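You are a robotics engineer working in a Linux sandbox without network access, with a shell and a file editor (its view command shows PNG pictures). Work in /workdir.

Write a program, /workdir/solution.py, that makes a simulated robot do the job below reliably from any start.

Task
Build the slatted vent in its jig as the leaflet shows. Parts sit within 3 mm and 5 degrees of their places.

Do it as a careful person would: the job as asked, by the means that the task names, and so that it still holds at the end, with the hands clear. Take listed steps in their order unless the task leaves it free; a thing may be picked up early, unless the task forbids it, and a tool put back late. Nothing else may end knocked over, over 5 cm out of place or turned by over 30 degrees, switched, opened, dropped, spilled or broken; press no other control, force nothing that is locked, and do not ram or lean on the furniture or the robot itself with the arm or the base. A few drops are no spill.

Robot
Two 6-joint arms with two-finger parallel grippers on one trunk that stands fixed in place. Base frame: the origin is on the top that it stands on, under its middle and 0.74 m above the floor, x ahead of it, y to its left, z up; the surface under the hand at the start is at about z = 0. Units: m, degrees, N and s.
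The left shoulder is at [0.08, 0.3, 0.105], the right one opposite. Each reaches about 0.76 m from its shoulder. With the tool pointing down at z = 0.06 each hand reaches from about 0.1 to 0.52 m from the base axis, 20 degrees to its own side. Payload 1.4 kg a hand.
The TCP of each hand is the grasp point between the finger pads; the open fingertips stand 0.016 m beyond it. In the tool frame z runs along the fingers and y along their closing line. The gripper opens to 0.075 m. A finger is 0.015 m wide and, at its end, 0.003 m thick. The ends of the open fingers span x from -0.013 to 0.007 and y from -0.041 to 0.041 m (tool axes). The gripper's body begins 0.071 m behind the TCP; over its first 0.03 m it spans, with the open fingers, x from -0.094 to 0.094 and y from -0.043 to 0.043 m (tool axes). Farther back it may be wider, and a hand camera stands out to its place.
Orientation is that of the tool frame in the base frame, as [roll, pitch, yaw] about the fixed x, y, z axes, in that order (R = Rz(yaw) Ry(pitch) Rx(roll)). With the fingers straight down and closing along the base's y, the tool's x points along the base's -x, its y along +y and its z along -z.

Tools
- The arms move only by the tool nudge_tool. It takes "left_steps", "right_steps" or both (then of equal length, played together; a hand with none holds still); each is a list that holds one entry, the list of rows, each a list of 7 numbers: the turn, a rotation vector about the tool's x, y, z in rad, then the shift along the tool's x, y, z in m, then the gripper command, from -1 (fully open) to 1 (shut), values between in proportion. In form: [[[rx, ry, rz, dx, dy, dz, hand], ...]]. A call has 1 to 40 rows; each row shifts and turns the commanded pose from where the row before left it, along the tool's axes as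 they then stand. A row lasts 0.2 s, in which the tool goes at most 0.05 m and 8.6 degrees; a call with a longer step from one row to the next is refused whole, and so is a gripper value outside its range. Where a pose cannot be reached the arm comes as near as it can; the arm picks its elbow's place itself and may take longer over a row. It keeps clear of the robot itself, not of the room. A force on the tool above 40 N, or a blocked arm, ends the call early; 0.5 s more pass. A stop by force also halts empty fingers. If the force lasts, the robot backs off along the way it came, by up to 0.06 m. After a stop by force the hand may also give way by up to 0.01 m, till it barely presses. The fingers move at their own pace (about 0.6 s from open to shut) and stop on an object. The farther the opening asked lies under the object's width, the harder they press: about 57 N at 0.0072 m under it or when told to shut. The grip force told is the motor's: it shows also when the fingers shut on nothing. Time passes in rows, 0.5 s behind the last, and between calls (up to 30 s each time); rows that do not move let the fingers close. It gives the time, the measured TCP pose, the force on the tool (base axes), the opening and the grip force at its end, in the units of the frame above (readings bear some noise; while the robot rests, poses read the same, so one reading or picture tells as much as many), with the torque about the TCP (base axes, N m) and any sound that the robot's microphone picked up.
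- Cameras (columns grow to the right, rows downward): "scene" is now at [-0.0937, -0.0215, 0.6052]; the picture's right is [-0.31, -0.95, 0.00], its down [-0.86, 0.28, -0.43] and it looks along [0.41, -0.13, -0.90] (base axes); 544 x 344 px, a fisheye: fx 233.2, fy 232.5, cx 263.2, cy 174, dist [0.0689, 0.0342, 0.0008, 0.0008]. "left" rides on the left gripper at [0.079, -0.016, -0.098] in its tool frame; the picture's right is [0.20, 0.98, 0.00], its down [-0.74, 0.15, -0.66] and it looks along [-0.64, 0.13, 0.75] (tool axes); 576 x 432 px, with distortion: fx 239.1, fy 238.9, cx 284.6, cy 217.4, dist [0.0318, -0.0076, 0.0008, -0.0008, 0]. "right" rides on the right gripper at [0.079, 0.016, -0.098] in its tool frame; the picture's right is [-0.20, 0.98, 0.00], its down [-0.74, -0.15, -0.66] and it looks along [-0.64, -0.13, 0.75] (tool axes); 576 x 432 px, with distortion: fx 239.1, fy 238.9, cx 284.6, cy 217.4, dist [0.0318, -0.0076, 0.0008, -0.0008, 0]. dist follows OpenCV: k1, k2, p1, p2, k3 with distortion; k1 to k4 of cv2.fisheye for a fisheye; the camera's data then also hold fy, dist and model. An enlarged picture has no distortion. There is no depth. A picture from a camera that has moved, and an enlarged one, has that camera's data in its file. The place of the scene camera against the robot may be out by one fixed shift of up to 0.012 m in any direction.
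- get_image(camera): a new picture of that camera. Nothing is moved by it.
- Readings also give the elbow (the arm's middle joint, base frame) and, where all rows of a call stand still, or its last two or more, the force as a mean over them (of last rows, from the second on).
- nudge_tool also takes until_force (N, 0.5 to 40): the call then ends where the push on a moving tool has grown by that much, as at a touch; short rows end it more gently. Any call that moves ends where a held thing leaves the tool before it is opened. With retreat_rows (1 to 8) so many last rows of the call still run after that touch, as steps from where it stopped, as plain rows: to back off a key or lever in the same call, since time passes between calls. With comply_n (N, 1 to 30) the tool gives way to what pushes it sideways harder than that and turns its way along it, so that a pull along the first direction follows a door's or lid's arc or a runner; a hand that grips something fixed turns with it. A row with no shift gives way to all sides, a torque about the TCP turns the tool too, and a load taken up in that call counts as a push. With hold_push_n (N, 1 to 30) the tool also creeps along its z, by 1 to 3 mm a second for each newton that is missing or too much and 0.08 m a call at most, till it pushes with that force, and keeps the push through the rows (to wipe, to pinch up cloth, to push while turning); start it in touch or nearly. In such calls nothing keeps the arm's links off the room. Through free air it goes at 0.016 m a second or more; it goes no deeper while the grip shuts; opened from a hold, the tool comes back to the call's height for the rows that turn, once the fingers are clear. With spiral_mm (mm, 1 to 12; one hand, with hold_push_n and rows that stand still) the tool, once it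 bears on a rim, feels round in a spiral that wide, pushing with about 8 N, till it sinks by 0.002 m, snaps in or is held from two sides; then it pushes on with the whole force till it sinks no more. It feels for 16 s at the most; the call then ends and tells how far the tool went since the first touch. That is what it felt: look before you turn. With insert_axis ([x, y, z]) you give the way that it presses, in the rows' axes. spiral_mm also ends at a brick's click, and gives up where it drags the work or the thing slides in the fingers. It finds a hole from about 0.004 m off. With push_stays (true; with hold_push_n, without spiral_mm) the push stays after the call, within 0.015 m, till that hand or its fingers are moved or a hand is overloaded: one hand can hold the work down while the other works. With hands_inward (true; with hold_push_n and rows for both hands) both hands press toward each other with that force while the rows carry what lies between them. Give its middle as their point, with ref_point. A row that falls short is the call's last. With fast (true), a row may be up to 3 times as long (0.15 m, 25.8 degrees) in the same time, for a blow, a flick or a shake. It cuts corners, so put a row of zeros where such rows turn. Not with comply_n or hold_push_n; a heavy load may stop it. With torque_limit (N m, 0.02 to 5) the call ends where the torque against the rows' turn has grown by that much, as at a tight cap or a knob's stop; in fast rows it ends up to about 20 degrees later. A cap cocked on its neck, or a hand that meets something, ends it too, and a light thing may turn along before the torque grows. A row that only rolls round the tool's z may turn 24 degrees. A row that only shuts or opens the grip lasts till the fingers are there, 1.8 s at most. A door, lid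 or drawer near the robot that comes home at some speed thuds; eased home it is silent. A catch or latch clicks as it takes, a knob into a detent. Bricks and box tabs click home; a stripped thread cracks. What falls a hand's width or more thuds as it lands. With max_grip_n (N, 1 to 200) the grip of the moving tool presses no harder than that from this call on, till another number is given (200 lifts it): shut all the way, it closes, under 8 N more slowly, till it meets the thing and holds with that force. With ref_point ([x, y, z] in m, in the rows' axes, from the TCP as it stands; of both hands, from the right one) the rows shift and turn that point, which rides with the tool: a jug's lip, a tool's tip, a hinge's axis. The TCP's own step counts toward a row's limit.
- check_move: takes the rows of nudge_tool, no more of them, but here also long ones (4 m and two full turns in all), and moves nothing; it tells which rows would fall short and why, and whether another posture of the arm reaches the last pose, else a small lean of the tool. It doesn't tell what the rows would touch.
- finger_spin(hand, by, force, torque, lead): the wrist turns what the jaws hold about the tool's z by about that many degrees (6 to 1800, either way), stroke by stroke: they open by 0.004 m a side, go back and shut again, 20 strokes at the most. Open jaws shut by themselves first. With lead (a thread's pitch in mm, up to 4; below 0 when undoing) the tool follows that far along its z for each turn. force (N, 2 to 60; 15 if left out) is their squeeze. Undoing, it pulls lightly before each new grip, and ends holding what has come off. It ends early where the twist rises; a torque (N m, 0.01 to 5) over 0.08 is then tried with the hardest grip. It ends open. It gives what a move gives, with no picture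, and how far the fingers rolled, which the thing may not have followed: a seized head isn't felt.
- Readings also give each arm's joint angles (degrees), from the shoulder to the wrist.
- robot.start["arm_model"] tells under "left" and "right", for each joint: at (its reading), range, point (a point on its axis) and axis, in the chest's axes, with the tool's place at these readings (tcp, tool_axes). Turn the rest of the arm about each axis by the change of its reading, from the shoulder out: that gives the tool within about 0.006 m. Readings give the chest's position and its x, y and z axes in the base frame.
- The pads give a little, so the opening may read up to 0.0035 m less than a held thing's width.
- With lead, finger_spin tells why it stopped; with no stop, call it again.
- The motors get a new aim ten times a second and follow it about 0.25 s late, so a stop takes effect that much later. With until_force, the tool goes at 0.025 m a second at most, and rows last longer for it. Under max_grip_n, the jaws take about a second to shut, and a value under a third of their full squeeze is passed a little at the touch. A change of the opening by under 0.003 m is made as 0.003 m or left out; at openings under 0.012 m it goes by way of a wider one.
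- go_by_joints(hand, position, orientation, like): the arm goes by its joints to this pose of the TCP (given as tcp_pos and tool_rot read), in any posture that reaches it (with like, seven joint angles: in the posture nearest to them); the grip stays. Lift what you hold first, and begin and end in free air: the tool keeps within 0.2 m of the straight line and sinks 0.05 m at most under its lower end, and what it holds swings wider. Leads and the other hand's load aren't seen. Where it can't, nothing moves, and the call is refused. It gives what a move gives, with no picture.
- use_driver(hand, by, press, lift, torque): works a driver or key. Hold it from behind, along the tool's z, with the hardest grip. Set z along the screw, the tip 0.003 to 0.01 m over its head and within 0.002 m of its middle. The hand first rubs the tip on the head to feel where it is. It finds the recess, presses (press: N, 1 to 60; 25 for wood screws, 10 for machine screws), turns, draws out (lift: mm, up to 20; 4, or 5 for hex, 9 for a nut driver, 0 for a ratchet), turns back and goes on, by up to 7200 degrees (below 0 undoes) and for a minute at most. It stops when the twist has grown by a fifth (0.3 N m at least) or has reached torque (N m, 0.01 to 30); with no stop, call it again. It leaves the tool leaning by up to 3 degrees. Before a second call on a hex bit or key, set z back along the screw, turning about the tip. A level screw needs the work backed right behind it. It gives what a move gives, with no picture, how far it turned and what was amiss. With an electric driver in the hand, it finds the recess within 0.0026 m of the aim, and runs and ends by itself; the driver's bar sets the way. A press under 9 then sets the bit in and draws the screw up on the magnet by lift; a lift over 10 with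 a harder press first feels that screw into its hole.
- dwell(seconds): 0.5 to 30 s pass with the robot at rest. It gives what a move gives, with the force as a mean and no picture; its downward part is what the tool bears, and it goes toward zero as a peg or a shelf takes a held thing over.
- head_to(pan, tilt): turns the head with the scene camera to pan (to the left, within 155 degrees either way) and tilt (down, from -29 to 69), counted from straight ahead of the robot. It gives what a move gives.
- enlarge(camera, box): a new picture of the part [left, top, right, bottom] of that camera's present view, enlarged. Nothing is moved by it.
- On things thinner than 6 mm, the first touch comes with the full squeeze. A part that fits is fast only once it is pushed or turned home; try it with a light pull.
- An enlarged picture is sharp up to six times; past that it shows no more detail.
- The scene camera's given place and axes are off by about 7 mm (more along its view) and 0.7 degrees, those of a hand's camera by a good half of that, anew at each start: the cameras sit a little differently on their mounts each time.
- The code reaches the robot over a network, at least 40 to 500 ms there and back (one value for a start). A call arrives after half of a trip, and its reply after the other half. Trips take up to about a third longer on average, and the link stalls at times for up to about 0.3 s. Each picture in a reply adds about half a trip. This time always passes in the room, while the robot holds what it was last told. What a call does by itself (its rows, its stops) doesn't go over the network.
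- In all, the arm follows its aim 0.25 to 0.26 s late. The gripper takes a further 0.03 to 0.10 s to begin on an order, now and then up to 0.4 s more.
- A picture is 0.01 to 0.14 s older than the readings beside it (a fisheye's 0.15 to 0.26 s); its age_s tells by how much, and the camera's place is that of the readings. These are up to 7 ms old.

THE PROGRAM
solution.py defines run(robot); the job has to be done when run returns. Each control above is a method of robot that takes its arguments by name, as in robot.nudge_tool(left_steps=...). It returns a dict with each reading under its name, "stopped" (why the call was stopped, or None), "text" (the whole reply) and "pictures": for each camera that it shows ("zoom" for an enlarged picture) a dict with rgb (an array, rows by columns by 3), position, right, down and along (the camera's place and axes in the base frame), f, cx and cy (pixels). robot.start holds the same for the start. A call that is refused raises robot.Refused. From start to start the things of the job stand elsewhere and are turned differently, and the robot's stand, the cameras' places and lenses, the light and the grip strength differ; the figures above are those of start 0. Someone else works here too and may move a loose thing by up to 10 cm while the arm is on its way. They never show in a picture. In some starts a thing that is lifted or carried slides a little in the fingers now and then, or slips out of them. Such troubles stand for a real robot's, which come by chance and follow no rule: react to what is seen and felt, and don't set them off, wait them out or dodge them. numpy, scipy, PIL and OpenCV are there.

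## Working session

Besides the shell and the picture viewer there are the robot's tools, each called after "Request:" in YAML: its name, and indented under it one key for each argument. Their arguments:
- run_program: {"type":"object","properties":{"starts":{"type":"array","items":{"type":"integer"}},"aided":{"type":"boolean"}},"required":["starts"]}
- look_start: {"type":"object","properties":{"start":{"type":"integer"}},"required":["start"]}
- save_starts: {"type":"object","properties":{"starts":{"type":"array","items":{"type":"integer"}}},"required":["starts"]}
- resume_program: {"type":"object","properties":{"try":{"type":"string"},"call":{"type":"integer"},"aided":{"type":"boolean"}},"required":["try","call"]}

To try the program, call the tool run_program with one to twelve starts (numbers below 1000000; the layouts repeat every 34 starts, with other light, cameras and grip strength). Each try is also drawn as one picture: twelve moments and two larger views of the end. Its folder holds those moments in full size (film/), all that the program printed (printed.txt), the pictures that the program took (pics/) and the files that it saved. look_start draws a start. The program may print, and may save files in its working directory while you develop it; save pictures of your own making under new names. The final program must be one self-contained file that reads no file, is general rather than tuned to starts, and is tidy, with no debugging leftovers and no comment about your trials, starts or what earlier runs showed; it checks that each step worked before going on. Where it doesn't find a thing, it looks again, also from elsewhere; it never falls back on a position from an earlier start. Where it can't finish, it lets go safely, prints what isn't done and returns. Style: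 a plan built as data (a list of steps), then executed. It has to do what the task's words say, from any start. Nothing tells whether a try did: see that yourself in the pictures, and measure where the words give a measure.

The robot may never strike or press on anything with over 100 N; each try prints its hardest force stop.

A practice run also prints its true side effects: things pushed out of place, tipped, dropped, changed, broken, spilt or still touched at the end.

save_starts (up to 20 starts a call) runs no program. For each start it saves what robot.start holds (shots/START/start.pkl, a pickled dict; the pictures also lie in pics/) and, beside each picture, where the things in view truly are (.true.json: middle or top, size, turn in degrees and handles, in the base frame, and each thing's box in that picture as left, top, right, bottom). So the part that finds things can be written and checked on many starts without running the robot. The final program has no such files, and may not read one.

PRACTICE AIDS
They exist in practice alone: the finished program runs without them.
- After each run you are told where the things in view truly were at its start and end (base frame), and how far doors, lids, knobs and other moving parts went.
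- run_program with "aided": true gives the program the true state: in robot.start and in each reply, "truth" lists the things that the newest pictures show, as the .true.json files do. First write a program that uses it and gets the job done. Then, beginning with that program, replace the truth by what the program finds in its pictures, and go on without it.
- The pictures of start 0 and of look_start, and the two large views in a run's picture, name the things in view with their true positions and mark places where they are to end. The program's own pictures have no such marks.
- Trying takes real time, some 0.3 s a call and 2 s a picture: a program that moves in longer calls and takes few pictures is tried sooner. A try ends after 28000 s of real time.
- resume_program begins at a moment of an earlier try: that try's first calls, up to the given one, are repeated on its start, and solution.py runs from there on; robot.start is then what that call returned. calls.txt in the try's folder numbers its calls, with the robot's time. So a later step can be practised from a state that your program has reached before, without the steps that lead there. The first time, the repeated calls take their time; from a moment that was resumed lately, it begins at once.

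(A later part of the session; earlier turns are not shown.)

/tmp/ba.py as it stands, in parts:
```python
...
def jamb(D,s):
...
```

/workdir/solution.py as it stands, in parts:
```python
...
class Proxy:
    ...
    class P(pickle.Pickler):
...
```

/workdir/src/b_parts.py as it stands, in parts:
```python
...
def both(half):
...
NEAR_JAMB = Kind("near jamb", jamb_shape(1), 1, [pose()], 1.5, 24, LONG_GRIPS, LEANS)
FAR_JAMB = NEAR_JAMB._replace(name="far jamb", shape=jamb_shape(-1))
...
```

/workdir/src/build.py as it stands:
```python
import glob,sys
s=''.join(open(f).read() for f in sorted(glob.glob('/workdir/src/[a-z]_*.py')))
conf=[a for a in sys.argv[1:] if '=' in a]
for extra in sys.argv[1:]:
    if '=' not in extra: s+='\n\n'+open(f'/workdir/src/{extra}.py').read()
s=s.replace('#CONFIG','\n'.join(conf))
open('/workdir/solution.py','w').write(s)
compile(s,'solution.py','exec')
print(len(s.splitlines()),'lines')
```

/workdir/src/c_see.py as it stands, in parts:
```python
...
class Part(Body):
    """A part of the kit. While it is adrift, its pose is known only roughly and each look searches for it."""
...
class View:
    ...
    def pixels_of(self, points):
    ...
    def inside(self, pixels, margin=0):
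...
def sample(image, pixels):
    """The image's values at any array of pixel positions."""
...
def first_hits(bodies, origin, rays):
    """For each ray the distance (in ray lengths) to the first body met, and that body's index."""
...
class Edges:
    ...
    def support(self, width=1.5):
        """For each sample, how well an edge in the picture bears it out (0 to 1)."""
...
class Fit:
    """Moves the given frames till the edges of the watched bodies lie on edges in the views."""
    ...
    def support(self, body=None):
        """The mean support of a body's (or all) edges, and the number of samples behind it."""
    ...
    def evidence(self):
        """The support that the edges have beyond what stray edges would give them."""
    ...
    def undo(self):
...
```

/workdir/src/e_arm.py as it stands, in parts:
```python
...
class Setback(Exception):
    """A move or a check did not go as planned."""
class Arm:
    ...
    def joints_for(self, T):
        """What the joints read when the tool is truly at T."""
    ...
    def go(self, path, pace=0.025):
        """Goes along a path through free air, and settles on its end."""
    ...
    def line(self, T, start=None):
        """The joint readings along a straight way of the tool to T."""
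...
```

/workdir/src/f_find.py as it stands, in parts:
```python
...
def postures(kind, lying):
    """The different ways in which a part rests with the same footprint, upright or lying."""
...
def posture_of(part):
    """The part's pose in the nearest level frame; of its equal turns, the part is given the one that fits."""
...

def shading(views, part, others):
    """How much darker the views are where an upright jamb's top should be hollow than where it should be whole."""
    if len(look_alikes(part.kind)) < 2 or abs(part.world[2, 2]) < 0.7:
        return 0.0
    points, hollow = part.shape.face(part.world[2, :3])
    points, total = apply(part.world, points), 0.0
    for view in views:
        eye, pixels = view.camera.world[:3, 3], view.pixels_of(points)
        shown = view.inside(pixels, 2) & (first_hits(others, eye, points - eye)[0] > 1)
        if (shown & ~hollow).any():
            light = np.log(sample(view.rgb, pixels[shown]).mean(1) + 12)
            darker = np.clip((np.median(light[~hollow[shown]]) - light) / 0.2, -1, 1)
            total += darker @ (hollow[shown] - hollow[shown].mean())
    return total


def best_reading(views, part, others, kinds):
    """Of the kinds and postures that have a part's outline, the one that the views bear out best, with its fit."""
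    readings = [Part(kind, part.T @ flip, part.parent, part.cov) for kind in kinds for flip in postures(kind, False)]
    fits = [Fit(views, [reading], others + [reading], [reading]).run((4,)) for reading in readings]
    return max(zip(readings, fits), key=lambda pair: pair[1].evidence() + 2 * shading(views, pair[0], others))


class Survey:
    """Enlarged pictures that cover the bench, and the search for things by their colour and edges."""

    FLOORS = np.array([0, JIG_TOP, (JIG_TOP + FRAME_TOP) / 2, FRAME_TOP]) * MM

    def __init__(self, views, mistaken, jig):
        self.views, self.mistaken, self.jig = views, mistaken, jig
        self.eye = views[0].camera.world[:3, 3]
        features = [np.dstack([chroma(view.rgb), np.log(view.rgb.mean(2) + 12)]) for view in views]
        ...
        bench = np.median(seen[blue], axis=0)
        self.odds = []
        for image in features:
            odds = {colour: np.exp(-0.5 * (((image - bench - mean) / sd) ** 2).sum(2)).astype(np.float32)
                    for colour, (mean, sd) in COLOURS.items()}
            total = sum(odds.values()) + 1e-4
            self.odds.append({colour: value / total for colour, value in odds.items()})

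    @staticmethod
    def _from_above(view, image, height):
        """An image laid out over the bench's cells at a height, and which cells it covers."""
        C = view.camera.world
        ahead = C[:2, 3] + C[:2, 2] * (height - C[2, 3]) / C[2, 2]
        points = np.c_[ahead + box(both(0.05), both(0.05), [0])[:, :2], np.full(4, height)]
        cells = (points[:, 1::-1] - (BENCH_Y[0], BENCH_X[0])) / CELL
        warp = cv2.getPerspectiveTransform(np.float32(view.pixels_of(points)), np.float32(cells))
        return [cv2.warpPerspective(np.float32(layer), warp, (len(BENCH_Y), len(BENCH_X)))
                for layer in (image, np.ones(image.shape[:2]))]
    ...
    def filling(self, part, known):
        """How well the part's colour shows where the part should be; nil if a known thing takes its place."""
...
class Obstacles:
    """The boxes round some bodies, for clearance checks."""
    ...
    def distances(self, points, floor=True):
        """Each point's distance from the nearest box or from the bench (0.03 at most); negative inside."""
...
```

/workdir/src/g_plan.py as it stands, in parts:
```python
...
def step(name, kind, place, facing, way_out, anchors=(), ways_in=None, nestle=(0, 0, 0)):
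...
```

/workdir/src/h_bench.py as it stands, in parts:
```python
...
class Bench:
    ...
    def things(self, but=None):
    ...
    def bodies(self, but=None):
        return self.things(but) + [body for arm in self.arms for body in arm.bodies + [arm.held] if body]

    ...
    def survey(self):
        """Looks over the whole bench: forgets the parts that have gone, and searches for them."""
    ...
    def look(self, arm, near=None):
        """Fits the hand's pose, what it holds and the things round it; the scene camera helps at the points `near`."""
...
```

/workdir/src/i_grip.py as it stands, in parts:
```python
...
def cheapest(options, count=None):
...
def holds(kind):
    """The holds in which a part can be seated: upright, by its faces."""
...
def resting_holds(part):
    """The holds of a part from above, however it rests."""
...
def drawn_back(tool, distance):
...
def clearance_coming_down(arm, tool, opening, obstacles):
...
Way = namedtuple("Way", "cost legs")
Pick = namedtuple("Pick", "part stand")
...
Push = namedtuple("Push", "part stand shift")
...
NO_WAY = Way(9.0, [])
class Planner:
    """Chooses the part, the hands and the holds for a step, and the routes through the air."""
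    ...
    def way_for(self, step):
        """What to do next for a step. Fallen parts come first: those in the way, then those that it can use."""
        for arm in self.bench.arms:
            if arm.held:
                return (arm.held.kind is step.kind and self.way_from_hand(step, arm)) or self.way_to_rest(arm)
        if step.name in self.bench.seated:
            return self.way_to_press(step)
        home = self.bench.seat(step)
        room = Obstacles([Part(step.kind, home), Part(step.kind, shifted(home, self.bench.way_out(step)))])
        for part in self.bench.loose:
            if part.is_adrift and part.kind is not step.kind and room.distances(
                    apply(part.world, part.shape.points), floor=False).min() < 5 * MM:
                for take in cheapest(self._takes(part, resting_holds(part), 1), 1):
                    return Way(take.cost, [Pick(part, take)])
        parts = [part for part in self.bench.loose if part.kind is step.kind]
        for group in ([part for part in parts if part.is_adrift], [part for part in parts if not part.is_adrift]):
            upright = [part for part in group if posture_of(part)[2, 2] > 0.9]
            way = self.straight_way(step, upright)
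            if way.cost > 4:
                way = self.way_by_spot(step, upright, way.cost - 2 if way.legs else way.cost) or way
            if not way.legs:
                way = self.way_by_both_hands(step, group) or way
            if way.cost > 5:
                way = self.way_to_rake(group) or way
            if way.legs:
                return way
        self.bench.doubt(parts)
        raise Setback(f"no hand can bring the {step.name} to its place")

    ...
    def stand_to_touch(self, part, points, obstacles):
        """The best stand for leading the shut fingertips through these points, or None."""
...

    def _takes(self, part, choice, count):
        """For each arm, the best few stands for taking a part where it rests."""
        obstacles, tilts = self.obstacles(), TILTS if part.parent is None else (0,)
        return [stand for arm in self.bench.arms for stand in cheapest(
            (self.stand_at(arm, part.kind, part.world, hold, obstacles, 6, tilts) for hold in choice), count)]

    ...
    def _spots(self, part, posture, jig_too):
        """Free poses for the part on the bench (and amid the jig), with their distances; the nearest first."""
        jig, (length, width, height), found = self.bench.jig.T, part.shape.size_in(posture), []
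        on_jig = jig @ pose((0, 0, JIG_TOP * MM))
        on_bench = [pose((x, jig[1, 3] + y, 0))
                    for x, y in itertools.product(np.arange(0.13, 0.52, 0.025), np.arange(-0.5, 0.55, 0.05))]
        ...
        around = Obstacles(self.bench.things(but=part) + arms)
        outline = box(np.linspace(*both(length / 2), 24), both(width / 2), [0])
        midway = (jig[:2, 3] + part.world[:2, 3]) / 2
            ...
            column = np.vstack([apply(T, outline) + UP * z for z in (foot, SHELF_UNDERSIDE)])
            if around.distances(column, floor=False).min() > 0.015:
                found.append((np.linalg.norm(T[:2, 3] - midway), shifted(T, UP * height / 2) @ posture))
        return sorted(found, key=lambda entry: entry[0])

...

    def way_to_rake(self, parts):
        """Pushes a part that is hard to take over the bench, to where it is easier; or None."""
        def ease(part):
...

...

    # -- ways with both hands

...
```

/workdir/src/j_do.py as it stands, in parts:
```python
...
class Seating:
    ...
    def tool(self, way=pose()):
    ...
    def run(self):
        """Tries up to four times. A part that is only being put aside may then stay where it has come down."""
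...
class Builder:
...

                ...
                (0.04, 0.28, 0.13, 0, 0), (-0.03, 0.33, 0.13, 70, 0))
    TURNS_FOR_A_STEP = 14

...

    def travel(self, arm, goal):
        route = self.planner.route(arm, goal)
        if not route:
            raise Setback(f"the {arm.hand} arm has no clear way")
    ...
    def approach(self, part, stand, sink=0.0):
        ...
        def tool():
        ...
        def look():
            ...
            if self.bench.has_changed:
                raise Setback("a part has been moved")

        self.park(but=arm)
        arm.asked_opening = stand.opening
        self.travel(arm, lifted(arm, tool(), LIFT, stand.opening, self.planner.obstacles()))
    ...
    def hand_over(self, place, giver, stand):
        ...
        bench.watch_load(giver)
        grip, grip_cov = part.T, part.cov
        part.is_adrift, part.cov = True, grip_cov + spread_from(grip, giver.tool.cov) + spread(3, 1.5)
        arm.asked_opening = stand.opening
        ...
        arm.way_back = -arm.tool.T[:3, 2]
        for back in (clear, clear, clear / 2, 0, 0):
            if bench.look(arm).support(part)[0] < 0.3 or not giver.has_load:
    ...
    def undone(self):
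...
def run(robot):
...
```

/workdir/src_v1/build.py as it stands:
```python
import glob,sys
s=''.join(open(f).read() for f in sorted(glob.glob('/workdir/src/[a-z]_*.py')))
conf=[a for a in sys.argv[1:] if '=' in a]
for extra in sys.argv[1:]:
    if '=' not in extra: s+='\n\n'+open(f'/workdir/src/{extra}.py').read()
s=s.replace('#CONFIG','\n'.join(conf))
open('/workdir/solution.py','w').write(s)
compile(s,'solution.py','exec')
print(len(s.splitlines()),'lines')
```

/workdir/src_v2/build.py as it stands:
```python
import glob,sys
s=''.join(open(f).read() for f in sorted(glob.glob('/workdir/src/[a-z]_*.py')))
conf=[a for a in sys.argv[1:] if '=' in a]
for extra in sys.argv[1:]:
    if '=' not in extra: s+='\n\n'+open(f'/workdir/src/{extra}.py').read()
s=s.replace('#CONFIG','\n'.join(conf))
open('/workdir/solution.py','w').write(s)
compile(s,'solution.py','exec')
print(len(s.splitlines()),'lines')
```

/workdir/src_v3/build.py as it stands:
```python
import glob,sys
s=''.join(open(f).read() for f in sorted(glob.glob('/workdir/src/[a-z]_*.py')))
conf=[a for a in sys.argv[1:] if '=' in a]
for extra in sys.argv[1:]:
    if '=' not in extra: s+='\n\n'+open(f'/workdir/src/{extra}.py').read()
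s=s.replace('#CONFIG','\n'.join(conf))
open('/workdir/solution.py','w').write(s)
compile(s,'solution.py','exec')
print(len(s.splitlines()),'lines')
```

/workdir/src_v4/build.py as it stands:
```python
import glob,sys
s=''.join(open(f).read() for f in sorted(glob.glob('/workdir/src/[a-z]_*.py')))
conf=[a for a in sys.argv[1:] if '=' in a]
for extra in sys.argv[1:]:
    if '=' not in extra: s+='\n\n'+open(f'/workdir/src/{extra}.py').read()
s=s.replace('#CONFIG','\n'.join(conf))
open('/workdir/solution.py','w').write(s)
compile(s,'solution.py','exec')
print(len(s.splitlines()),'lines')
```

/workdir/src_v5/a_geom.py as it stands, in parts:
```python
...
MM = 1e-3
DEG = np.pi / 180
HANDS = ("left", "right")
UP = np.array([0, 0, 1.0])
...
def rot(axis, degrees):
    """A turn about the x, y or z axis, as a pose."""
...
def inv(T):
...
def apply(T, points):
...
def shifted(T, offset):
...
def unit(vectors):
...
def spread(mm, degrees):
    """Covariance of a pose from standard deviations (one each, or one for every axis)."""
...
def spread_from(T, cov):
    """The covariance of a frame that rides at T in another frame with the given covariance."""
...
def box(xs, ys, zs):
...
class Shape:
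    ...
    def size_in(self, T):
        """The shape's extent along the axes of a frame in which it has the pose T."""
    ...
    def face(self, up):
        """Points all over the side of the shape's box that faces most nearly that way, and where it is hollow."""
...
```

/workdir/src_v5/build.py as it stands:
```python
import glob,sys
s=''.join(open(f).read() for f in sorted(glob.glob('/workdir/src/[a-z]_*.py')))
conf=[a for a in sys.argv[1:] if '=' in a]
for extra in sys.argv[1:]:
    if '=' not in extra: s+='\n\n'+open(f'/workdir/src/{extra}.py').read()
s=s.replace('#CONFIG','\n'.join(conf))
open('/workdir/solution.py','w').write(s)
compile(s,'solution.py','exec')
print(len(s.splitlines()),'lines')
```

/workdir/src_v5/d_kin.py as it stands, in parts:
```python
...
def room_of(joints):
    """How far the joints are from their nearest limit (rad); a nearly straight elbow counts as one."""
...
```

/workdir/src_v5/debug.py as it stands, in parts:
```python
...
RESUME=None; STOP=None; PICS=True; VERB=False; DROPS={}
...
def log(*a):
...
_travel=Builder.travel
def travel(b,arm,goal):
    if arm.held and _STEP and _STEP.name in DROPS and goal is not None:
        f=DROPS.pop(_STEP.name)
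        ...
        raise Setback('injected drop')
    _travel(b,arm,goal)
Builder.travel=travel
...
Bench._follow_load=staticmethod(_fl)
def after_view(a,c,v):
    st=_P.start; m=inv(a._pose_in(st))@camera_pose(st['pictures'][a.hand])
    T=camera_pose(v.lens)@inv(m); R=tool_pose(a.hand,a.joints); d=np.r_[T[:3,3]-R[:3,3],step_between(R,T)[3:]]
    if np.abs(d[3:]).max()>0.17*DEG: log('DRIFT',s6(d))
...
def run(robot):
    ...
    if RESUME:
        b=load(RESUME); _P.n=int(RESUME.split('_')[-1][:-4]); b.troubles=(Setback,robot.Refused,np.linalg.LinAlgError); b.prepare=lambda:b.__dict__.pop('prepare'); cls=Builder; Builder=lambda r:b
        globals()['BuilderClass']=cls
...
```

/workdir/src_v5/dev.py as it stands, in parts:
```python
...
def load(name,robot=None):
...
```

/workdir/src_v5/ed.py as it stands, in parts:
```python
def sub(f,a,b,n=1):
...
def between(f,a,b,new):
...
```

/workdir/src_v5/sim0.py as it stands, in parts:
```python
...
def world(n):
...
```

```bash
cd /workdir; grep -n "def face" -A14 src/a_geom.py; grep -n "def spread_from" -A8 src/a_geom.py; grep -n "def rot" -A5 src/a_geom.py; cat src/sim0.py; cat /tmp/r5.py; cat src/ed.py; cp -r src src_v6
```

```text
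184:    def face(self, up):
185-        """Points all over the side of the shape's box that faces most nearly that way, and where it is hollow."""
186-        axis = np.abs(up).argmax()
187-        spans = [np.arange(low + 0.75 * MM, high, 1.5 * MM) for low, high in zip(self.low, self.high)]
188-        spans[axis] = [self.high[axis] - 0.1 * MM if up[axis] > 0 else self.low[axis] + 0.1 * MM]
189-        points = box(*spans)
190-        bored = [np.linalg.norm(points / MM - centre, axis=1) < radius for centre, radius, _ in self.holes]
191-        return points, np.any(bored + [self.depth(points) > 0], axis=0)
192-
193-    def cast(self, origin, rays):
194-        """How many ray lengths from the origin each ray first meets the shape (inf if never)."""
195-        found = np.full(len(rays), np.inf)
196-        with np.errstate(divide="ignore", invalid="ignore"):
197-            t1, t2 = (self.low - origin) / rays, (self.high - origin) / rays
198-            leave = np.maximum(t1, t2).min(1)
87:def spread_from(T, cov):
88-    """The covariance of a frame that rides at T in another frame with the given covariance."""
89-    back = inv(T)
90-    effect = np.kron(np.eye(2), back[:3, :3])
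91-    effect[:3, 3:] = np.cross(back[:3, 3], back[:3, :3].T).T
92-    return effect @ cov @ effect.T
93-
94-
95-# ---------------------------------------------------------------- shapes
39:def rot(axis, degrees):
40-    """A turn about the x, y or z axis, as a pose."""
41-    return pose(rotation=turn(np.eye(3)["xyz".index(axis)] * degrees * DEG))
42-
43-
44-def inv(T):
# offline world from the truth of a saved start, for testing the planner
exec(open('/workdir/src/dev.py').read()); exec(open('/workdir/src/truth.py').read())
def world(n):
    st=pickle.load(open(f'/workdir/shots/{n}/start.pkl','rb'))
    class R: start=st
    things={}
    for f in glob.glob(f'/workdir/shots/{n}/pics/*.true.json'):
        d=json.load(open(f)); d=d if isinstance(d,list) else d.get('things',d)
        for t in d: things[(t['name'],tuple(t['centre']))]=t
    TB=truth_bodies(things.values())
    ys=[b.T[1,3] for b in TB if b.kind is SLAT]
    y0=min((.05,0,-.05,-.1),key=lambda y:max(min(abs(v-(y-.312+.095-.038*k)) for k in range(6)) for v in ys))
    arms=[Arm(R,h) for h in HANDS]
    for a in arms: a.joints=a.parked.copy(); a._place_bodies()
    B=Bench(R,arms); B.jig=jig=Body('jig',JIG,pose((.312,y0,0)))
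    B.fixtures+=[jig]+[Body('shelf',s,pose(),jig,exact=False) for s in SHELVES]
    for h,p in ((RACK,(.288,y0-.312,0)),(BLOCK,(.465,y0-.092,0))):
        f=Body(h.name,h.shape,pose(p)); B.fixtures.append(f); B.loose+=[Part(h.kind,q,f) for q in h.places]
    B.loose+=[Part(b.kind,b.T) for b in TB if b.kind not in (SLAT,DOWEL)]
    far=max(b.corners()[:,0].max() for b in B.loose if b.kind is BOARD)
    B.fixtures.append(Body('leaflet',LEAFLET,pose((max(.56,far+.02),y0,0))@rot('y',LEAFLET_LEAN),exact=False))
    return B,y0
def lean_of(h): return np.degrees(np.arccos(-h[2,2]))
def play(B,P,st):
    """plays a step's ways on the model; returns a tag"""
    tag=''
    for _ in range(6):
        try: w=P.way_for(st)
        except Setback as e: return tag+'FAIL[%s %s]'%(st.name,[(p.world[:2,3]*1e3).round().tolist() for p in B.loose if p.kind is st.kind])
        for leg in w.legs:
            s=leg.stand
            for a in B.arms: a.joints=a.parked+(a is s.arm)*0.3*np.eye(6)[5]; a._place_bodies()
            if type(leg) is Pick: part=leg.part; B.loose.remove(part); part.parent=s.arm.tool; part.T=inv(s.hold.tool); s.arm.held=part; tag+=s.arm.hand[0]
            if type(leg) is HandOver: part=leg.giver.held; leg.giver.held=None; part.parent=s.arm.tool; part.T=inv(s.hold.tool); s.arm.held=part; tag+='=>%s(%.1f)'%(s.arm.hand[0],w.cost)
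            if type(leg) is Push: leg.part.T=shifted(leg.part.T,leg.shift-unit(leg.shift)*.012); tag+='rake%s%s(%.1f)>'%(s.arm.hand[0],(unit(leg.shift)[:2]).round(1),w.cost)
            if type(leg) is Seat:
                part=s.arm.held; s.arm.held=None; part.parent=None; part.is_adrift=False; part.T=B.seat(leg.step)@s.twin
                if leg.step is st: B.seated[st.name]=part; return tag+'%.1f'%w.cost+(':s%.0f'%(s.short*1e3) if s.short else '')
                B.loose.append(part); tag+='(%.0f,%.0f,%.0f|%.1f)>'%(part.T[0,3]*1e3,part.T[1,3]*1e3,turn_of(part.T)[2]/DEG,w.cost)
    return tag+'LOOP'
if __name__=='__main__':
  for n in map(int,sys.argv[1:]):
    B,y0=world(n); P=Planner(B); out=[]; t=time.time()
    for st in PLAN:
        parts=[p for p in B.loose if p.kind is st.kind]
        if not parts: out.append('unseen'); B.seated[st.name]=Part(st.kind,B.seat(st)); continue
        out.append(play(B,P,st))
        if st.name not in B.seated: B.loose.remove(parts[0]); B.seated[st.name]=Part(st.kind,B.seat(st))
    print(n,y0,'%.0fs'%(time.time()-t),' '.join(out),flush=True)
exec(open('/workdir/src/dev.py').read())
for f in sys.argv[1:]:
    B,views=load(f); S=Survey(views,[],B.jig)
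    out=[]
    for p in B.loose:
        if p.parent is None:
            fit=Fit(views,[p],B.bodies(),[p]).run((6,4)); sh=shading(views,p,B.bodies(but=p)); fit.undo()
            out.append('%s %.2f f%.2f%s'%(p.name[:1]+p.name.split()[-1][:1],fit.support()[0],S.filling(p,B.things(but=p)),' sh%.0f'%sh if 'jamb' in p.name else ''))
    print(f.split('/')[1],' | '.join(out))
def sub(f,a,b,n=1):
    f='/workdir/src/'+f; s=open(f).read(); assert s.count(a)>=1,(f,a); open(f,'w').write(s.replace(a,b) if n==0 else s.replace(a,b,n))
def between(f,a,b,new):
    f='/workdir/src/'+f; s=open(f).read(); i=s.index(a); j=s.index(b,i) if b else len(s); open(f,'w').write(s[:i]+new+s[j:])
```

```bash
cd /workdir; cat > /tmp/e1.py <<'EOF'
exec(open('/workdir/src/ed.py').read())
between('f_find.py','def shading(views','def best_reading','''def is_jamb(part):
    return part.kind in (NEAR_JAMB, FAR_JAMB)


def shading(views, part, others, side):
    """How much darker the views are where that side of the part should be hollow than where it should be whole."""
    points, hollow = part.shape.face(side)
    points, total = apply(part.world, points), 0.0
    for view in views:
        eye, pixels = view.camera.world[:3, 3], view.pixels_of(points)
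        shown = view.inside(pixels, 2) & (first_hits(others, eye, points - eye)[0] > 1)
        if (shown & ~hollow).any():
            light = np.log(sample(view.rgb, pixels[shown]).mean(1) + 12)
            darker = np.clip((np.median(light[~hollow[shown]]) - light) / 0.2, -1, 1)
            total += darker @ (hollow[shown] - hollow[shown].mean())
    return total


def shows_mouths(views, jamb, others):
    """Whether the mouths of a jamb's housings show where its top is thought to be."""
    return shading(views, jamb, others, UP) > 55


''')
between('f_find.py','    readings = [Part(kind, part.T @ flip','class Survey','''    def evidence(reading, fit):
        stands_on_edge = is_jamb(reading) and abs(reading.world[2, 2]) > 0.7
        return fit.evidence() + (2 * shading(views, reading, others, reading.world[2, :3]) if stands_on_edge else 0)

    readings = [Part(kind, part.T @ flip, part.parent, part.cov) for kind in kinds for flip in postures(kind, False)]
    fits = [Fit(views, [reading], others + [reading], [reading]).run((4,)) for reading in readings]
    return max(zip(readings, fits), key=lambda pair: evidence(*pair))


''')
sub('h_bench.py','''        fit.undo()
        return fit.support()[0] > 0.36 and survey.filling(part, self.things(but=part)) > 0.6
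''','''        is_misread = (is_jamb(part) and part.world[2, 2] > 0.9
                      and not shows_mouths(survey.views, part, self.bodies(but=part)))
        fit.undo()
        return fit.support()[0] > 0.36 and survey.filling(part, self.things(but=part)) > 0.6 and not is_misread
''')
sub('h_bench.py','''        return self.things(but) + [body for arm in self.arms for body in arm.bodies + [arm.held] if body]''',
'''        moving = [body for arm in self.arms for body in arm.bodies + [arm.held] if body and body is not but]
        return self.things(but) + moving''')
sub('h_bench.py','''    @staticmethod
    def take(arm, part):''','''    def check_way_round(self, arm, jamb):
        """Makes sure that a jamb in the other hand turns its top to this one; a fallen one can be misread."""
        if not shows_mouths(self.look(arm).views, jamb, self.bodies(but=jamb)):
            flip = rot("xyz"[np.abs(jamb.T[2, :3]).argmax()], 180)
            jamb.T, jamb.grips = jamb.T @ flip, [grip @ flip for grip in jamb.grips]
            raise Setback(f"the {jamb.name} is the other way round")

    @staticmethod
    def take(arm, part):''')

# ---- builder
sub('j_do.py','TURNS_FOR_A_STEP = 14','TURNS_FOR_A_STEP = 20')
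sub('j_do.py','''    def travel(self, arm, goal):
        route = self.planner.route(arm, goal)
''','''    def travel(self, arm, *goals):
        """Takes the arm to the first of these readings to which it has a clear way."""
        route = next(filter(None, (self.planner.route(arm, goal) for goal in goals)), None)
''')
between('j_do.py','        grip, grip_cov = part.T, part.cov\n','        for back in (clear, clear','''        part.is_adrift, part.cov = True, part.cov + spread_from(part.T, giver.tool.cov) + spread(3, 1.5)
        arm.asked_opening = stand.opening
        stand_offs = [arm.joints_for(drawn_back(part.world @ hold, share * Planner.RUN_UP)) for share in (2, 1.5, 1)]
        self.travel(arm, *[joints for joints in stand_offs if room_of(joints) > 3 * DEG])
        arm.way_back = -arm.tool.T[:3, 2]
        arm.go(arm.line(drawn_back(part.world @ hold, Planner.RUN_UP)), pace=0.012)
        if is_jamb(part) and giver.has_load:
            bench.check_way_round(arm, part)
''')
sub('j_do.py','''                raise Setback("a part has been moved")
''','''                raise Setback("a part has been moved")
            if part.is_adrift and clearance_coming_down(arm, tool(), stand.opening, self.planner.obstacles()) < -4 * MM:
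                raise Setback(f"the fingers have no room at the {part.name}")
''')

# ---- planner
sub('i_grip.py','way = self.way_to_rake(group) or way','way = self.way_to_ease(group) or way')
sub('i_grip.py','''    def _takes(self, part, choice, count):
        """For each arm, the best few stands for taking a part where it rests."""
        obstacles, tilts = self.obstacles(), ''','''    def _takes(self, part, choice, count, without=None):
        """For each arm, the best few stands for taking a part where it rests."""
        obstacles, tilts = self.obstacles(without), ''')
between('i_grip.py','    def way_to_rake(self, parts):','    # -- ways with both hands','''    def way_to_ease(self, parts):
        """Makes one of the parts, which are hard to take, easier to take; or None."""
        options = []
        for part in parts:
            now = self._hardness(part)
            if now > 2:
                options += [*self._rakes(part, now - 0.5), *self._clearings(part, now - 0.5)]
        return next(iter(cheapest(options)), None)

    def _hardness(self, part, without=None):
        choice = holds(part.kind) if posture_of(part)[2, 2] > 0.9 else resting_holds(part)
        return min((take.cost for take in self._takes(part, choice, 1, without)), default=NO_WAY.cost)

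    def _rakes(self, part, budget):
        """Ways that push a part over the bench, to where it is easier to take."""
        posture, T, others = posture_of(part), part.T, self.obstacles(without=part)
        rest, size = part.world @ inv(posture), part.shape.size_in(posture)
        for angle, length in itertools.product(range(0, 360, 45), (0.045, 0.09)) if part.parent is None else []:
            local = rot("z", angle)[:3, 0]
            way, half = unit(rest[:3, :3] @ local * (1, 1, 0)), 0.5 / np.abs(local / size).max()
            swept = np.vstack([apply(T, part.shape.points[::5]) + way * far
                               for far in np.arange(0.01, length + 0.012, 0.01)])
            if others.distances(swept + 3 * MM * UP, floor=False).min() < 0:
                continue
            part.T = shifted(T, way * length)
            after, part.T = self._hardness(part) + 10 * length + 0.3 * (angle % 180 != 90), T
            for gap in (0.012, 0.018) if after < budget else []:
                start = rest[:3, 3] - way * (half + gap) + UP * (min(6 * MM, 0.55 * size[2]) - size[2] / 2)
                if stand := self.stand_to_touch(part, np.linspace(start, start + way * (gap + length), 4), others):
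                    yield Way(after + stand.cost / 2, [Push(part, stand, way * (gap + length))])

    def _clearings(self, part, budget):
        """Ways that take up a neighbour which keeps the fingers from a part."""
        for other in self.bench.loose:
            gap = Obstacles([part]).distances(apply(other.world, other.shape.points), floor=False).min()
            if other is not part and other.parent is None and gap < 0.025:
                after = self._hardness(part, without=other) + 1
                for take in self._takes(other, resting_holds(other), 1) if after < budget else []:
                    yield Way(after + take.cost / 2, [Pick(other, take)])

''')
sub('i_grip.py','''        outline = box(np.linspace(*both(length / 2), 24)''','''        fallen = Obstacles([other for other in self.bench.loose if other.is_adrift and other is not part])
        outline = box(np.linspace(*both(length / 2), 24)''')
sub('i_grip.py','''            if around.distances(column, floor=False).min() > 0.015:
''','''            if around.distances(column, floor=False).min() > 0.015 and fallen.distances(column, False).min() > 0.028:
''')
sub('debug.py','''def travel(b,arm,goal):
    if arm.held and _STEP''','''def travel(b,arm,*goals):
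    goal=goals[0] if goals else None
    if arm.held and _STEP''')
sub('debug.py','    _travel(b,arm,goal)','    _travel(b,arm,*goals)')
EOF
python3 src/sim0.py $(seq 0 16) > /tmp/sim_a.txt & python3 src/sim0.py $(seq 17 33) > /tmp/sim_b.txt; wait; cat /tmp/sim_a.txt /tmp/sim_b.txt > /tmp/sim_before.txt; wc /tmp/sim_before.txt; ls shots; cat src/dev.py
```

```text
  20  422 2188 /tmp/sim_before.txt
0
1
10
11
12
13
14
15
16
17
18
19
2
3
4
5
6
7
8
9
import glob,pickle,json,sys,time,os
for f in sorted(glob.glob('/workdir/src/[a-z]_*.py')):
    exec(compile(open(f).read(),f,'exec'),globals())
sys.path.insert(0,'/workdir/src')
from mont import mont
np.set_printoptions(precision=2,suppress=True,linewidth=200)
def draw(fit,view,scale=1,label=''):
    im=np.clip(view.rgb,0,255).astype(np.uint8)[:,:,::-1].copy()
    if scale!=1: im=cv2.resize(im,None,fx=scale,fy=scale,interpolation=cv2.INTER_CUBIC)
    for e in fit.edges:
        if e.view is not view: continue
        px=project(view.lens,apply(inv(view.camera.world)@e.body.world,e.points)); s=e.support()
        for p,q in zip(px,s):
            cv2.circle(im,tuple(np.rint(((p+0.5)*scale-0.5)*16).astype(int)),16,(0,255,0) if q>0.3 else (0,0,255),-1,cv2.LINE_AA,4)
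    cv2.putText(im,label,(5,15),0,0.5,(0,255,255),1)
    return im
def s6(d): return '[%6.2f %6.2f %6.2f | %5.2f %5.2f %5.2f]'%(*(d[:3]*1e3),*(d[3:]/DEG))
def rectify(view,T,xs,ys,ppm=8):
    X,Y=np.meshgrid(np.arange(xs[0],xs[1],1/ppm),np.arange(ys[1],ys[0],-1/ppm))
    P=np.stack([X,Y,0*X],-1)*MM
    px=project(view.lens,apply(inv(view.camera.world)@T,P))
    im=(np.clip(sample(view.rgb,px),0,255)*view.inside(px)[...,None]).astype(np.uint8)[:,:,::-1].copy()
    for x in range(int(np.ceil(xs[0])),int(xs[1])):
        u=int((x-xs[0])*ppm); cv2.line(im,(u,0),(u,10 if x%5==0 else 4),(255,255,255),1)
        if x%10==0: cv2.putText(im,str(x),(u-10,24),0,0.4,(255,255,255),1)
    for y in range(int(np.ceil(ys[0])),int(ys[1])):
        v=int((ys[1]-y)*ppm); cv2.line(im,(0,v),(10 if y%5==0 else 4,v),(255,255,255),1)
        if y%10==0: cv2.putText(im,str(y),(12,v+4),0,0.4,(255,255,255),1)
    return im
from PIL import Image
def picture(png):
    d=json.load(open(png[:-4]+'.json')); d={k:(np.array(v) if isinstance(v,list) else v) for k,v in d.items()}
    d['rgb']=np.array(Image.open(png).convert('RGB')); return d
def run_pics(run):
    return [f for f in sorted(glob.glob(glob.glob(f'/workdir/runs/{run}')[0]+'/pics/*.png'),key=lambda f:int(os.path.basename(f).split('_')[0])) if not os.path.basename(f).startswith('000')]
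class Replay:
    """serves a run's pictures in order from the k-th on"""
    def __init__(s,run,k=0): s.files=run_pics(run); s.k=k; s.start=None
    def _next(s):
        f=s.files[s.k]; s.k+=1; return {'pictures':{os.path.basename(f)[:-4].split('_')[1]:picture(f)}}
    def get_image(s,**k): return s._next()
    def enlarge(s,**k): return s._next()
    def head_to(s,**k): pass
    def dwell(s,**k): pass
def registry(robot):
    g=globals(); R={k:v for k,v in g.items() if isinstance(v,(type,Shape,Kind,Holder))}
    for k in KIT: R['shape '+k.name]=k.shape
    for h in (RACK,BLOCK): R['shape '+h.name]=h.shape
    for nm,L in (('SH',SHELVES),('ST',STAND),('LK',LINK_SHAPES),('FL',FINGERS['left']),('FR',FINGERS['right'])):
        for i,v in enumerate(L): R[nm+str(i)]=v
    R['robot']=robot; R['Refused']=RuntimeError; return R
def load(name,robot=None):
    R=registry(robot)
    class U(pickle.Unpickler):
        def persistent_load(s,k): return R[k]
    return U(open(name,'rb')).load()
def pic_index(run,call):
    """index in run_pics of the picture of that call"""
    n=[int(l.split()[0]) for l in open(glob.glob(f'/workdir/runs/{run}')[0]+'/calls.txt') if l.split()[-1] in('get_image','enlarge')]
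    return n.index(call)
def wire(im,view,shape,T,col=(0,255,255),scale=1):
    for s in shape.solids:
        for a,b,*_ in s.edges:
            p=view.pixels_of(apply(T,np.array([a,b])))
            cv2.line(im,*[tuple(np.rint(((q+.5)*scale-.5)*16).astype(int).tolist()) for q in p],col,1,cv2.LINE_AA,4)Traceback (most recent call last):
  File "/workdir/src/sim0.py", line 43, in <module>
    B,y0=world(n); P=Planner(B); out=[]; t=time.time()
         ~~~~~^^^
  File "/workdir/src/sim0.py", line 4, in world
    st=pickle.load(open(f'/workdir/shots/{n}/start.pkl','rb'))
                   ~~~~^^^^^^^^^^^^^^^^^^^^^^^^^^^^^^^^^^^^^^
FileNotFoundError: [Errno 2] No such file or directory: '/workdir/shots/20/start.pkl'
```

```bash
cd /workdir; python3 /tmp/e1.py && awk 'length>120{print FILENAME": "FNR}' src/[a-z]_*.py; python3 src/sim0.py $(seq 0 9) > /tmp/sim_a.txt & python3 src/sim0.py $(seq 10 19) > /tmp/sim_b.txt; wait; cat /tmp/sim_a.txt /tmp/sim_b.txt > /tmp/sim_after.txt; diff <(sed 's/ [0-9]*s / /' /tmp/sim_before.txt) <(sed 's/ [0-9]*s / /' /tmp/sim_after.txt) && echo same; cat /tmp/sim_after.txt; cat /tmp/q1.py
```

```text
same
0 0 6s l(312,0,60|0.3)>l0.0 l0.5 l0.0 r2.7 r0.0 r0.0 r0.0 r0.0 r0.0 r3.7:s30 r1.4 r2.0 r0.0 r0.0 l1.3 l1.6 r2.5 r0.9
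1 0 24s l0.4 l0.5 l0.0 l2.5 r0.4 r0.0 r0.0 r0.0 r0.0 r3.7:s30 r1.4 r2.0 r0.0 r0.0 l1.3 l1.6 r2.5 r(455,-250,-60|3.3)>r0.9
2 -0.1 2s l0.9 l1.5 r0.9 r1.7 r0.0 r0.0 r0.0 r0.0 r0.0 r3.7:s30 r0.0 r1.1 r0.0 r0.0 l2.0 l2.5 r1.5 r0.9
3 0 2s l0.4 l0.5 l0.0 l2.8 r0.4 r0.0 r0.0 r0.0 r0.0 r3.7:s30 r1.4 r2.0 r0.0 r0.0 l1.3 l1.6 r2.5 r0.9
4 -0.1 2s l0.9 r2.0 r1.0 r2.8 r0.0 r0.0 r0.0 r0.0 r0.0 r3.7:s30 r0.0 r1.1 r0.0 r0.0 l2.0 l2.5 r1.5 r4.0
5 0 2s l0.4 l0.5 l0.3 l2.2 r0.4 r0.0 r0.0 r0.0 r0.0 r3.7:s30 r1.4 r2.0 r0.0 r0.0 l1.3 l1.6 r2.5 r0.9
6 -0.05 2s r2.6 l1.4 r1.7 r2.2 r0.0 r0.0 r0.0 r0.0 r0.0 r3.7:s30 r0.7 r1.5 r0.0 r0.0 l1.6 l2.0 r2.4 r0.9
7 0 2s l0.4 l0.5 l0.5 l2.2 r0.4 r0.0 r0.0 r0.0 r0.0 r3.7:s30 r1.4 r2.0 r0.0 r0.0 l1.3 l1.6 r2.5 unseen
8 0 2s l0.4 l0.5 l0.2 l2.2 r0.4 r0.0 r0.0 r0.0 r0.0 r3.7:s30 r1.4 r2.0 r0.0 r0.0 l1.3 l1.6 r3.2 r0.9
9 0 10s l0.6 l0.5 l0.3 l2.5 r0.4 r0.0 r0.0 r0.0 r0.0 r3.7:s30 r1.4 r2.0 r0.0 r0.0 l1.3 l1.6 r2.5 r4.6
10 -0.05 2s l0.4 l1.0 l0.1 r2.2 r0.0 r0.0 r0.0 r0.0 r0.0 r3.7:s30 r0.7 r1.5 r0.0 r0.0 l1.6 l2.0 r2.4 r0.9
11 0 3s l0.4 l0.5 l0.1 l2.9 r0.4 r0.0 r0.0 r0.0 r0.0 r3.7:s30 r1.4 r2.0 r0.0 r0.0 l1.3 l1.6 r2.5 r3.6:s4
12 -0.1 2s l0.9 r1.1 r1.5 r2.3 r0.0 r0.0 r0.0 r0.0 r0.0 r3.7:s30 r0.0 r1.1 r0.0 r0.0 l2.0 l2.5 r1.5 r1.1
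13 0 2s l0.4 l0.5 l0.0 l2.2 r0.4 r0.0 r0.0 r0.0 r0.0 r3.7:s30 r1.4 r2.0 r0.0 r0.0 l1.3 l1.6 r2.6 r1.1
14 0 2s l0.4 l0.5 l0.3 l1.5 r0.4 r0.0 r0.0 r0.0 r0.0 r3.7:s30 r1.4 r2.0 r0.0 r0.0 l1.3 l1.6 r2.5 r4.0:s4
15 0 2s l0.4 l0.5 l0.1 l1.5 r0.4 r0.0 r0.0 r0.0 r0.0 r3.7:s30 r1.4 r2.0 r0.0 r0.0 l1.3 l1.6 r2.5 r0.9
16 0.05 69s l0.4 l(230,350,135|0.4)>l0.9 l0.2 l1.6 r0.4 r0.0 r0.0 r0.0 r0.0 r3.7:s30 l1.4 l1.5 r0.4 r0.3 l1.3 l1.2 r(155,-100,105|2.7)>l1.3 r1.3
17 0 26s l0.4 l0.5 l0.2 l2.8 r0.4 r0.0 r0.0 r0.0 r0.0 r3.7:s30 r1.4 r2.0 r0.0 r0.0 l1.3 l1.6 r2.5 raker[-1. -0.](2.4)>r0.9
18 -0.05 21s l0.4 l1.0 l0.7 r3.1 r0.0 r0.0 r0.0 r0.0 r0.0 r3.7:s30 r0.7 r1.5 r0.0 r0.0 l1.6 l2.0 r2.4 raker[-1.  -0.1](2.5)>r0.9
19 -0.05 2s l0.9 l1.0 l1.5 r3.5 r0.0 r0.0 r0.0 r0.0 r0.0 r3.7:s30 r0.7 r1.5 r0.0 r0.0 l1.6 l2.0 r2.4 r0.9
exec(open('/workdir/src/dev.py').read())
B=load(sys.argv[1]); b=B.bench; P=B.planner; step=B.undone()[0]; print(step.name)
for p in b.loose: print(p.name,(p.world[:3,3]*1e3).round(),p.world[2,:3].round(2),p.is_adrift)
for n,p in b.seated.items(): print(n,((inv(b.jig.T)@p.world)[:3,3]*1e3).round(1),round(p.stand_out*1e3,1))
for a in b.arms: print(a.hand,a.errors[:6]/DEG,a.errors[6:12]/DEG,a.errors[12:]*1e3)
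part=[p for p in b.loose if p.kind is step.kind][0]; obs=P.obstacles(); oth=P.obstacles(without=part)
for h in holds(step.kind)[:14]:
  for a in b.arms:
    t=P.stand_at(a,step.kind,part.world,h,obs,9); g=P.stand_in_seat(a,step,h,oth,9)
    tool=b.seat(step)@h.tool
    print(a.hand,round(h.cost,1),'take',t and round(t.cost,1),'give',g and round(g.cost,1),[ (round(room_of(a.joints_for(b.seat(step)@tw@h.tool))/DEG,1), round(a.clearance(a.joints_for(b.seat(step)@tw@h.tool),.046,oth)*1e3,1)) for tw in h.twins])
```

```bash
cd /workdir; ls runs/025_start30/state_*.pkl | sort -t_ -k3 -n | tr '\n' ' '; cat > /tmp/r6.py <<'EOF'
exec(open('/workdir/src/dev.py').read())
for f in sys.argv[1:]:
    B=load(f); b=B.bench; P=B.planner; step=B.undone()[0]; print(f,step.name)
    for p in b.loose:
        if p.parent is None: print('  ',p.name,(p.world[:3,3]*1e3).round(),p.world[2,:3].round(2),p.is_adrift)
    t=time.time()
    try: w=P.way_for(step)
    except Setback as e: print('  SETBACK',e); continue
    print('  way %.1f %.0fs'%(w.cost,time.time()-t),[(type(l).__name__,getattr(getattr(l,'part',None),'name',''),l.stand.arm.hand,round(l.stand.cost,1),getattr(l,'shift',None)) for l in w.legs])
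EOF
python3 /tmp/r6.py runs/025_start30/state_56.pkl
```

```text
runs/025_start30/state_32.pkl runs/025_start30/state_56.pkl runs/025_start30/state_64.pkl runs/025_start30/state_72.pkl runs/025_start30/state_80.pkl runs/025_start30/state_88.pkl runs/025_start30/state_100.pkl runs/025_start30/state_130.pkl runs/025_start30/state_141.pkl runs/025_start30/state_153.pkl runs/025_start30/state_168.pkl runs/025_start30/state_194.pkl runs/025_start30/state_206.pkl runs/025_start30/state_245.pkl runs/025_start30/state_56.pkl near jamb
   far jamb [349. 275.  23.] [0. 0. 1.] False
   end board [433. 177.  23.] [ 0. -0.  1.] False
   end board [435.  57.  23.] [-0.  0.  1.] False
   long facing [407. 324.   6.] [-0.  0.  1.] False
   short facing [ 407. -323.    6.] [-0. -0.  1.] False
   long facing [442. 417.   6.] [-0.  0.  1.] False
   short facing [511. -74.   6.] [-0.  0.  1.] False
   near jamb [282. 242.   9.] [ 0. -1.  0.] True
  way 1.9 5s [('Pick', 'far jamb', 'left', np.float64(0.0), None)]
```

```bash
cd /workdir; cat > /tmp/r7.py <<'EOF'
exec(open('/workdir/src/dev.py').read())
vals=[]
for f in sys.argv[1:]:
    try: B,views=load(f)
    except Exception as e: continue
    out=[]
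    for p in B.loose:
        if p.parent is None and is_jamb(p) and p.world[2,2]>0.9:
            fit=Fit(views,[p],B.bodies(),[p]).run((6,4)); sh=shading(views,p,B.bodies(but=p),UP); fit.undo()
            out.append('%s %.0f(%.2f)'%(p.name[:1],sh,fit.support()[0]))
    if out: print(f.split('/',1)[1],len(views),' | '.join(out))
EOF
python3 /tmp/r7.py runs/025_start*/survey_*.pkl runs/024_start*/survey_*.pkl 2>&1 | head -80
```

```text
025_start20/survey_23.pkl 4 n 183(0.81) | f 223(0.58)
025_start21/survey_23.pkl 4 n 403(0.77) | f 410(0.55)
025_start22/survey_23.pkl 4 n 419(0.79) | f 380(0.63)
025_start23/survey_23.pkl 4 f 404(0.60) | n 196(0.79)
025_start24/survey_23.pkl 4 n 393(0.81) | f 164(0.68)
025_start25/survey_110.pkl 4 f 412(0.43)
025_start25/survey_165.pkl 4 f 414(0.47)
025_start25/survey_188.pkl 4 f 412(0.43)
025_start25/survey_23.pkl 4 n 429(0.67) | f 414(0.58)
025_start25/survey_59.pkl 4 f 413(0.57)
025_start26/survey_23.pkl 4 f 399(0.50) | n 386(0.71)
025_start27/survey_23.pkl 4 n 211(0.79) | f 280(0.59)
025_start28/survey_23.pkl 4 n 288(0.79) | f 425(0.57)
025_start29/survey_23.pkl 4 n 218(0.75) | f 200(0.60)
025_start30/survey_100.pkl 1 f 152(0.79)
025_start30/survey_126.pkl 4 f 420(0.48)
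025_start30/survey_130.pkl 1 f 161(0.73)
025_start30/survey_141.pkl 4 f 424(0.59)
025_start30/survey_149.pkl 4 f 418(0.54)
025_start30/survey_153.pkl 1 f 155(0.80)
025_start30/survey_164.pkl 4 f 420(0.54)
025_start30/survey_168.pkl 1 f 157(0.79)
025_start30/survey_194.pkl 4 f 428(0.58)
025_start30/survey_202.pkl 4 f 424(0.54)
025_start30/survey_206.pkl 1 f 162(0.71)
025_start30/survey_23.pkl 4 n 416(0.77) | f 425(0.56)
025_start30/survey_398.pkl 4 f 415(0.51) | n 22(0.39)
025_start30/survey_56.pkl 4 f 427(0.56)
025_start30/survey_64.pkl 4 f 424(0.61)
025_start30/survey_72.pkl 4 f 426(0.61)
025_start30/survey_80.pkl 4 f 425(0.61)
025_start30/survey_88.pkl 4 f 425(0.59)
025_start30/survey_96.pkl 4 f 420(0.54)
025_start31/survey_23.pkl 4 n 412(0.76) | f 416(0.56)
024_start35/survey_23.pkl 4 n 412(0.78) | f 423(0.56)
024_start46/survey_23.pkl 4 f 275(0.56)
024_start46/survey_38.pkl 4 f 247(0.56)
024_start46/survey_42.pkl 1 f 48(0.81) | n 140(0.66)
024_start47/survey_23.pkl 4 n 409(0.79) | f 422(0.58)
024_start48/survey_23.pkl 4 f 417(0.62) | n 380(0.78)
024_start49/survey_23.pkl 4 n 412(0.76) | f 429(0.55)
024_start50/survey_23.pkl 4 n 414(0.81) | f 206(0.78)
024_start51/survey_23.pkl 4 n 390(0.77) | f 418(0.58)
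024_start52/survey_23.pkl 4 n 329(0.84) | f 422(0.59)
024_start53/survey_23.pkl 4 f 430(0.59) | n 255(0.79)
024_start68/survey_23.pkl 4 n 432(0.64) | f 425(0.61)
024_start70/survey_23.pkl 4 n 199(0.82) | f 200(0.55)
024_start71/survey_23.pkl 4 n 365(0.77) | f 434(0.56)
024_start71/survey_89.pkl 4 f 419(0.58)
```

```bash
cd /workdir; python3 src/build.py debug "STOP='far jamb'" "RESUME='/workdir/runs/025_start30/state_56.pkl'"; sed -n 50,60p runs/025_start30/calls.txt
```

```text
2621 lines
50 145.6 s nudge_tool
51 145.7 s enlarge
52 146.0 s enlarge
53 146.9 s enlarge
54 147.1 s enlarge
55 147.2 s enlarge
56 147.4 s enlarge
57 156.4 s nudge_tool
58 157.6 s nudge_tool
59 157.7 s enlarge
60 158.0 s enlarge
```

Request:
resume_program:
  try: "025_start30"
  call: 56
  aided: true

```text
start 30: the program ran to its end; ended at 158 s after 2 calls; force stops 0; side effects: none; picture: runs/026_start30/film.png
truly, at the start (base frame, m): near jamb middle [0.291, 0.223, 0.023], turned 2.0 degrees; end board middle [0.447, 0.05, 0.023], turned -3.0 degrees; long facing middle [0.418, 0.318, 0.006], turned -1.0 degrees; short facing middle [0.416, -0.329, 0.006], turned -2.0 degrees; far jamb middle [0.36, 0.268, 0.023], turned -1.0 degrees; end board middle [0.443, 0.17, 0.023], turned -93.0 degrees; long facing middle [0.453, 0.411, 0.006], turned -10.0 degrees; short facing middle [0.522, -0.081, 0.006], turned -179.0 degrees; cedar slat middle [0.288, -0.217, 0.028], turned -90.0 degrees; cedar slat middle [0.288, -0.255, 0.028], turned -90.0 degrees; cedar slat middle [0.288, -0.293, 0.028], turned -90.0 degrees; cedar slat middle [0.288, -0.331, 0.028], turned -90.0 degrees; cedar slat middle [0.288, -0.369, 0.028], turned -90.0 degrees; cedar slat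 middle [0.288, -0.407, 0.028], turned -90.0 degrees; dowel middle [0.465, -0.035, 0.022], turned -90.0 degrees; dowel middle [0.465, -0.073, 0.022], turned -90.0 degrees
truly, at the end (base frame, m): near jamb middle [0.293, 0.235, 0.009], turned -1.0 degrees; end board middle [0.447, 0.05, 0.023], turned -3.0 degrees; long facing middle [0.418, 0.318, 0.006], turned -1.0 degrees; short facing middle [0.416, -0.329, 0.006], turned -2.0 degrees; far jamb middle [0.36, 0.269, 0.023], turned -1.0 degrees; end board middle [0.443, 0.17, 0.023], turned -93.0 degrees; long facing middle [0.453, 0.411, 0.006], turned -10.0 degrees; short facing middle [0.522, -0.081, 0.006], turned -179.0 degrees; cedar slat middle [0.288, -0.217, 0.028], turned -90.0 degrees; cedar slat middle [0.288, -0.255, 0.028], turned -90.0 degrees; cedar slat middle [0.288, -0.293, 0.028], turned -90.0 degrees; cedar slat middle [0.288, -0.331, 0.028], turned -90.0 degrees; cedar slat middle [0.288, -0.369, 0.028], turned -90.0 degrees; cedar slat middle [0.288, -0.407, 0.028], turned -90.0 degrees; leaflet middle [0.664, -0.021, 0.133], turned -91.0 degrees
FAILED near jamb KeyError('left')
```

```bash
cd /workdir; cat runs/026_start30/log.txt | tail -20; python3 - <<'EOF'
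exec(open('/workdir/src/ed.py').read())
sub('debug.py',"def after_view(a,c,v):\n","def after_view(a,c,v):\n    if RESUME: return\n")
sub('debug.py',"        b=load(RESUME);","        _P.start={**robot.start,'pictures':{h:{'rgb':np.zeros((432,576,3))} for h in HANDS}}\n        b=load(RESUME);")
EOF
python3 src/build.py debug "STOP='far jamb'" "RESUME='/workdir/runs/025_start30/state_56.pkl'"
```

```text
    look()
    ~~~~^^
  File "solution.py", line 2229, in look
    support, count = self.bench.look(arm).support(part)
                     ~~~~~~~~~~~~~~~^^^^^
  File "solution.py", line 2493, in g
    try: r=f(self,*a,**k)
           ~^^^^^^^^^^^^^
  File "solution.py", line 1518, in look
    views, bodies, eye = [arm.view()], self.bodies(), arm.camera.world[:3, 3]
                          ~~~~~~~~^^
  File "solution.py", line 2498, in g
    if after: after(self,c,r,*a,**k)
              ~~~~~^^^^^^^^^^^^^^^^^
  File "solution.py", line 2570, in after_view
    st=_P.start; m=inv(a._pose_in(st))@camera_pose(st['pictures'][a.hand])
                                                   ~~~~~~~~~~~~~~^^^^^^^^
KeyError: 'left'

  58   158 END real 40s
2623 lines
```

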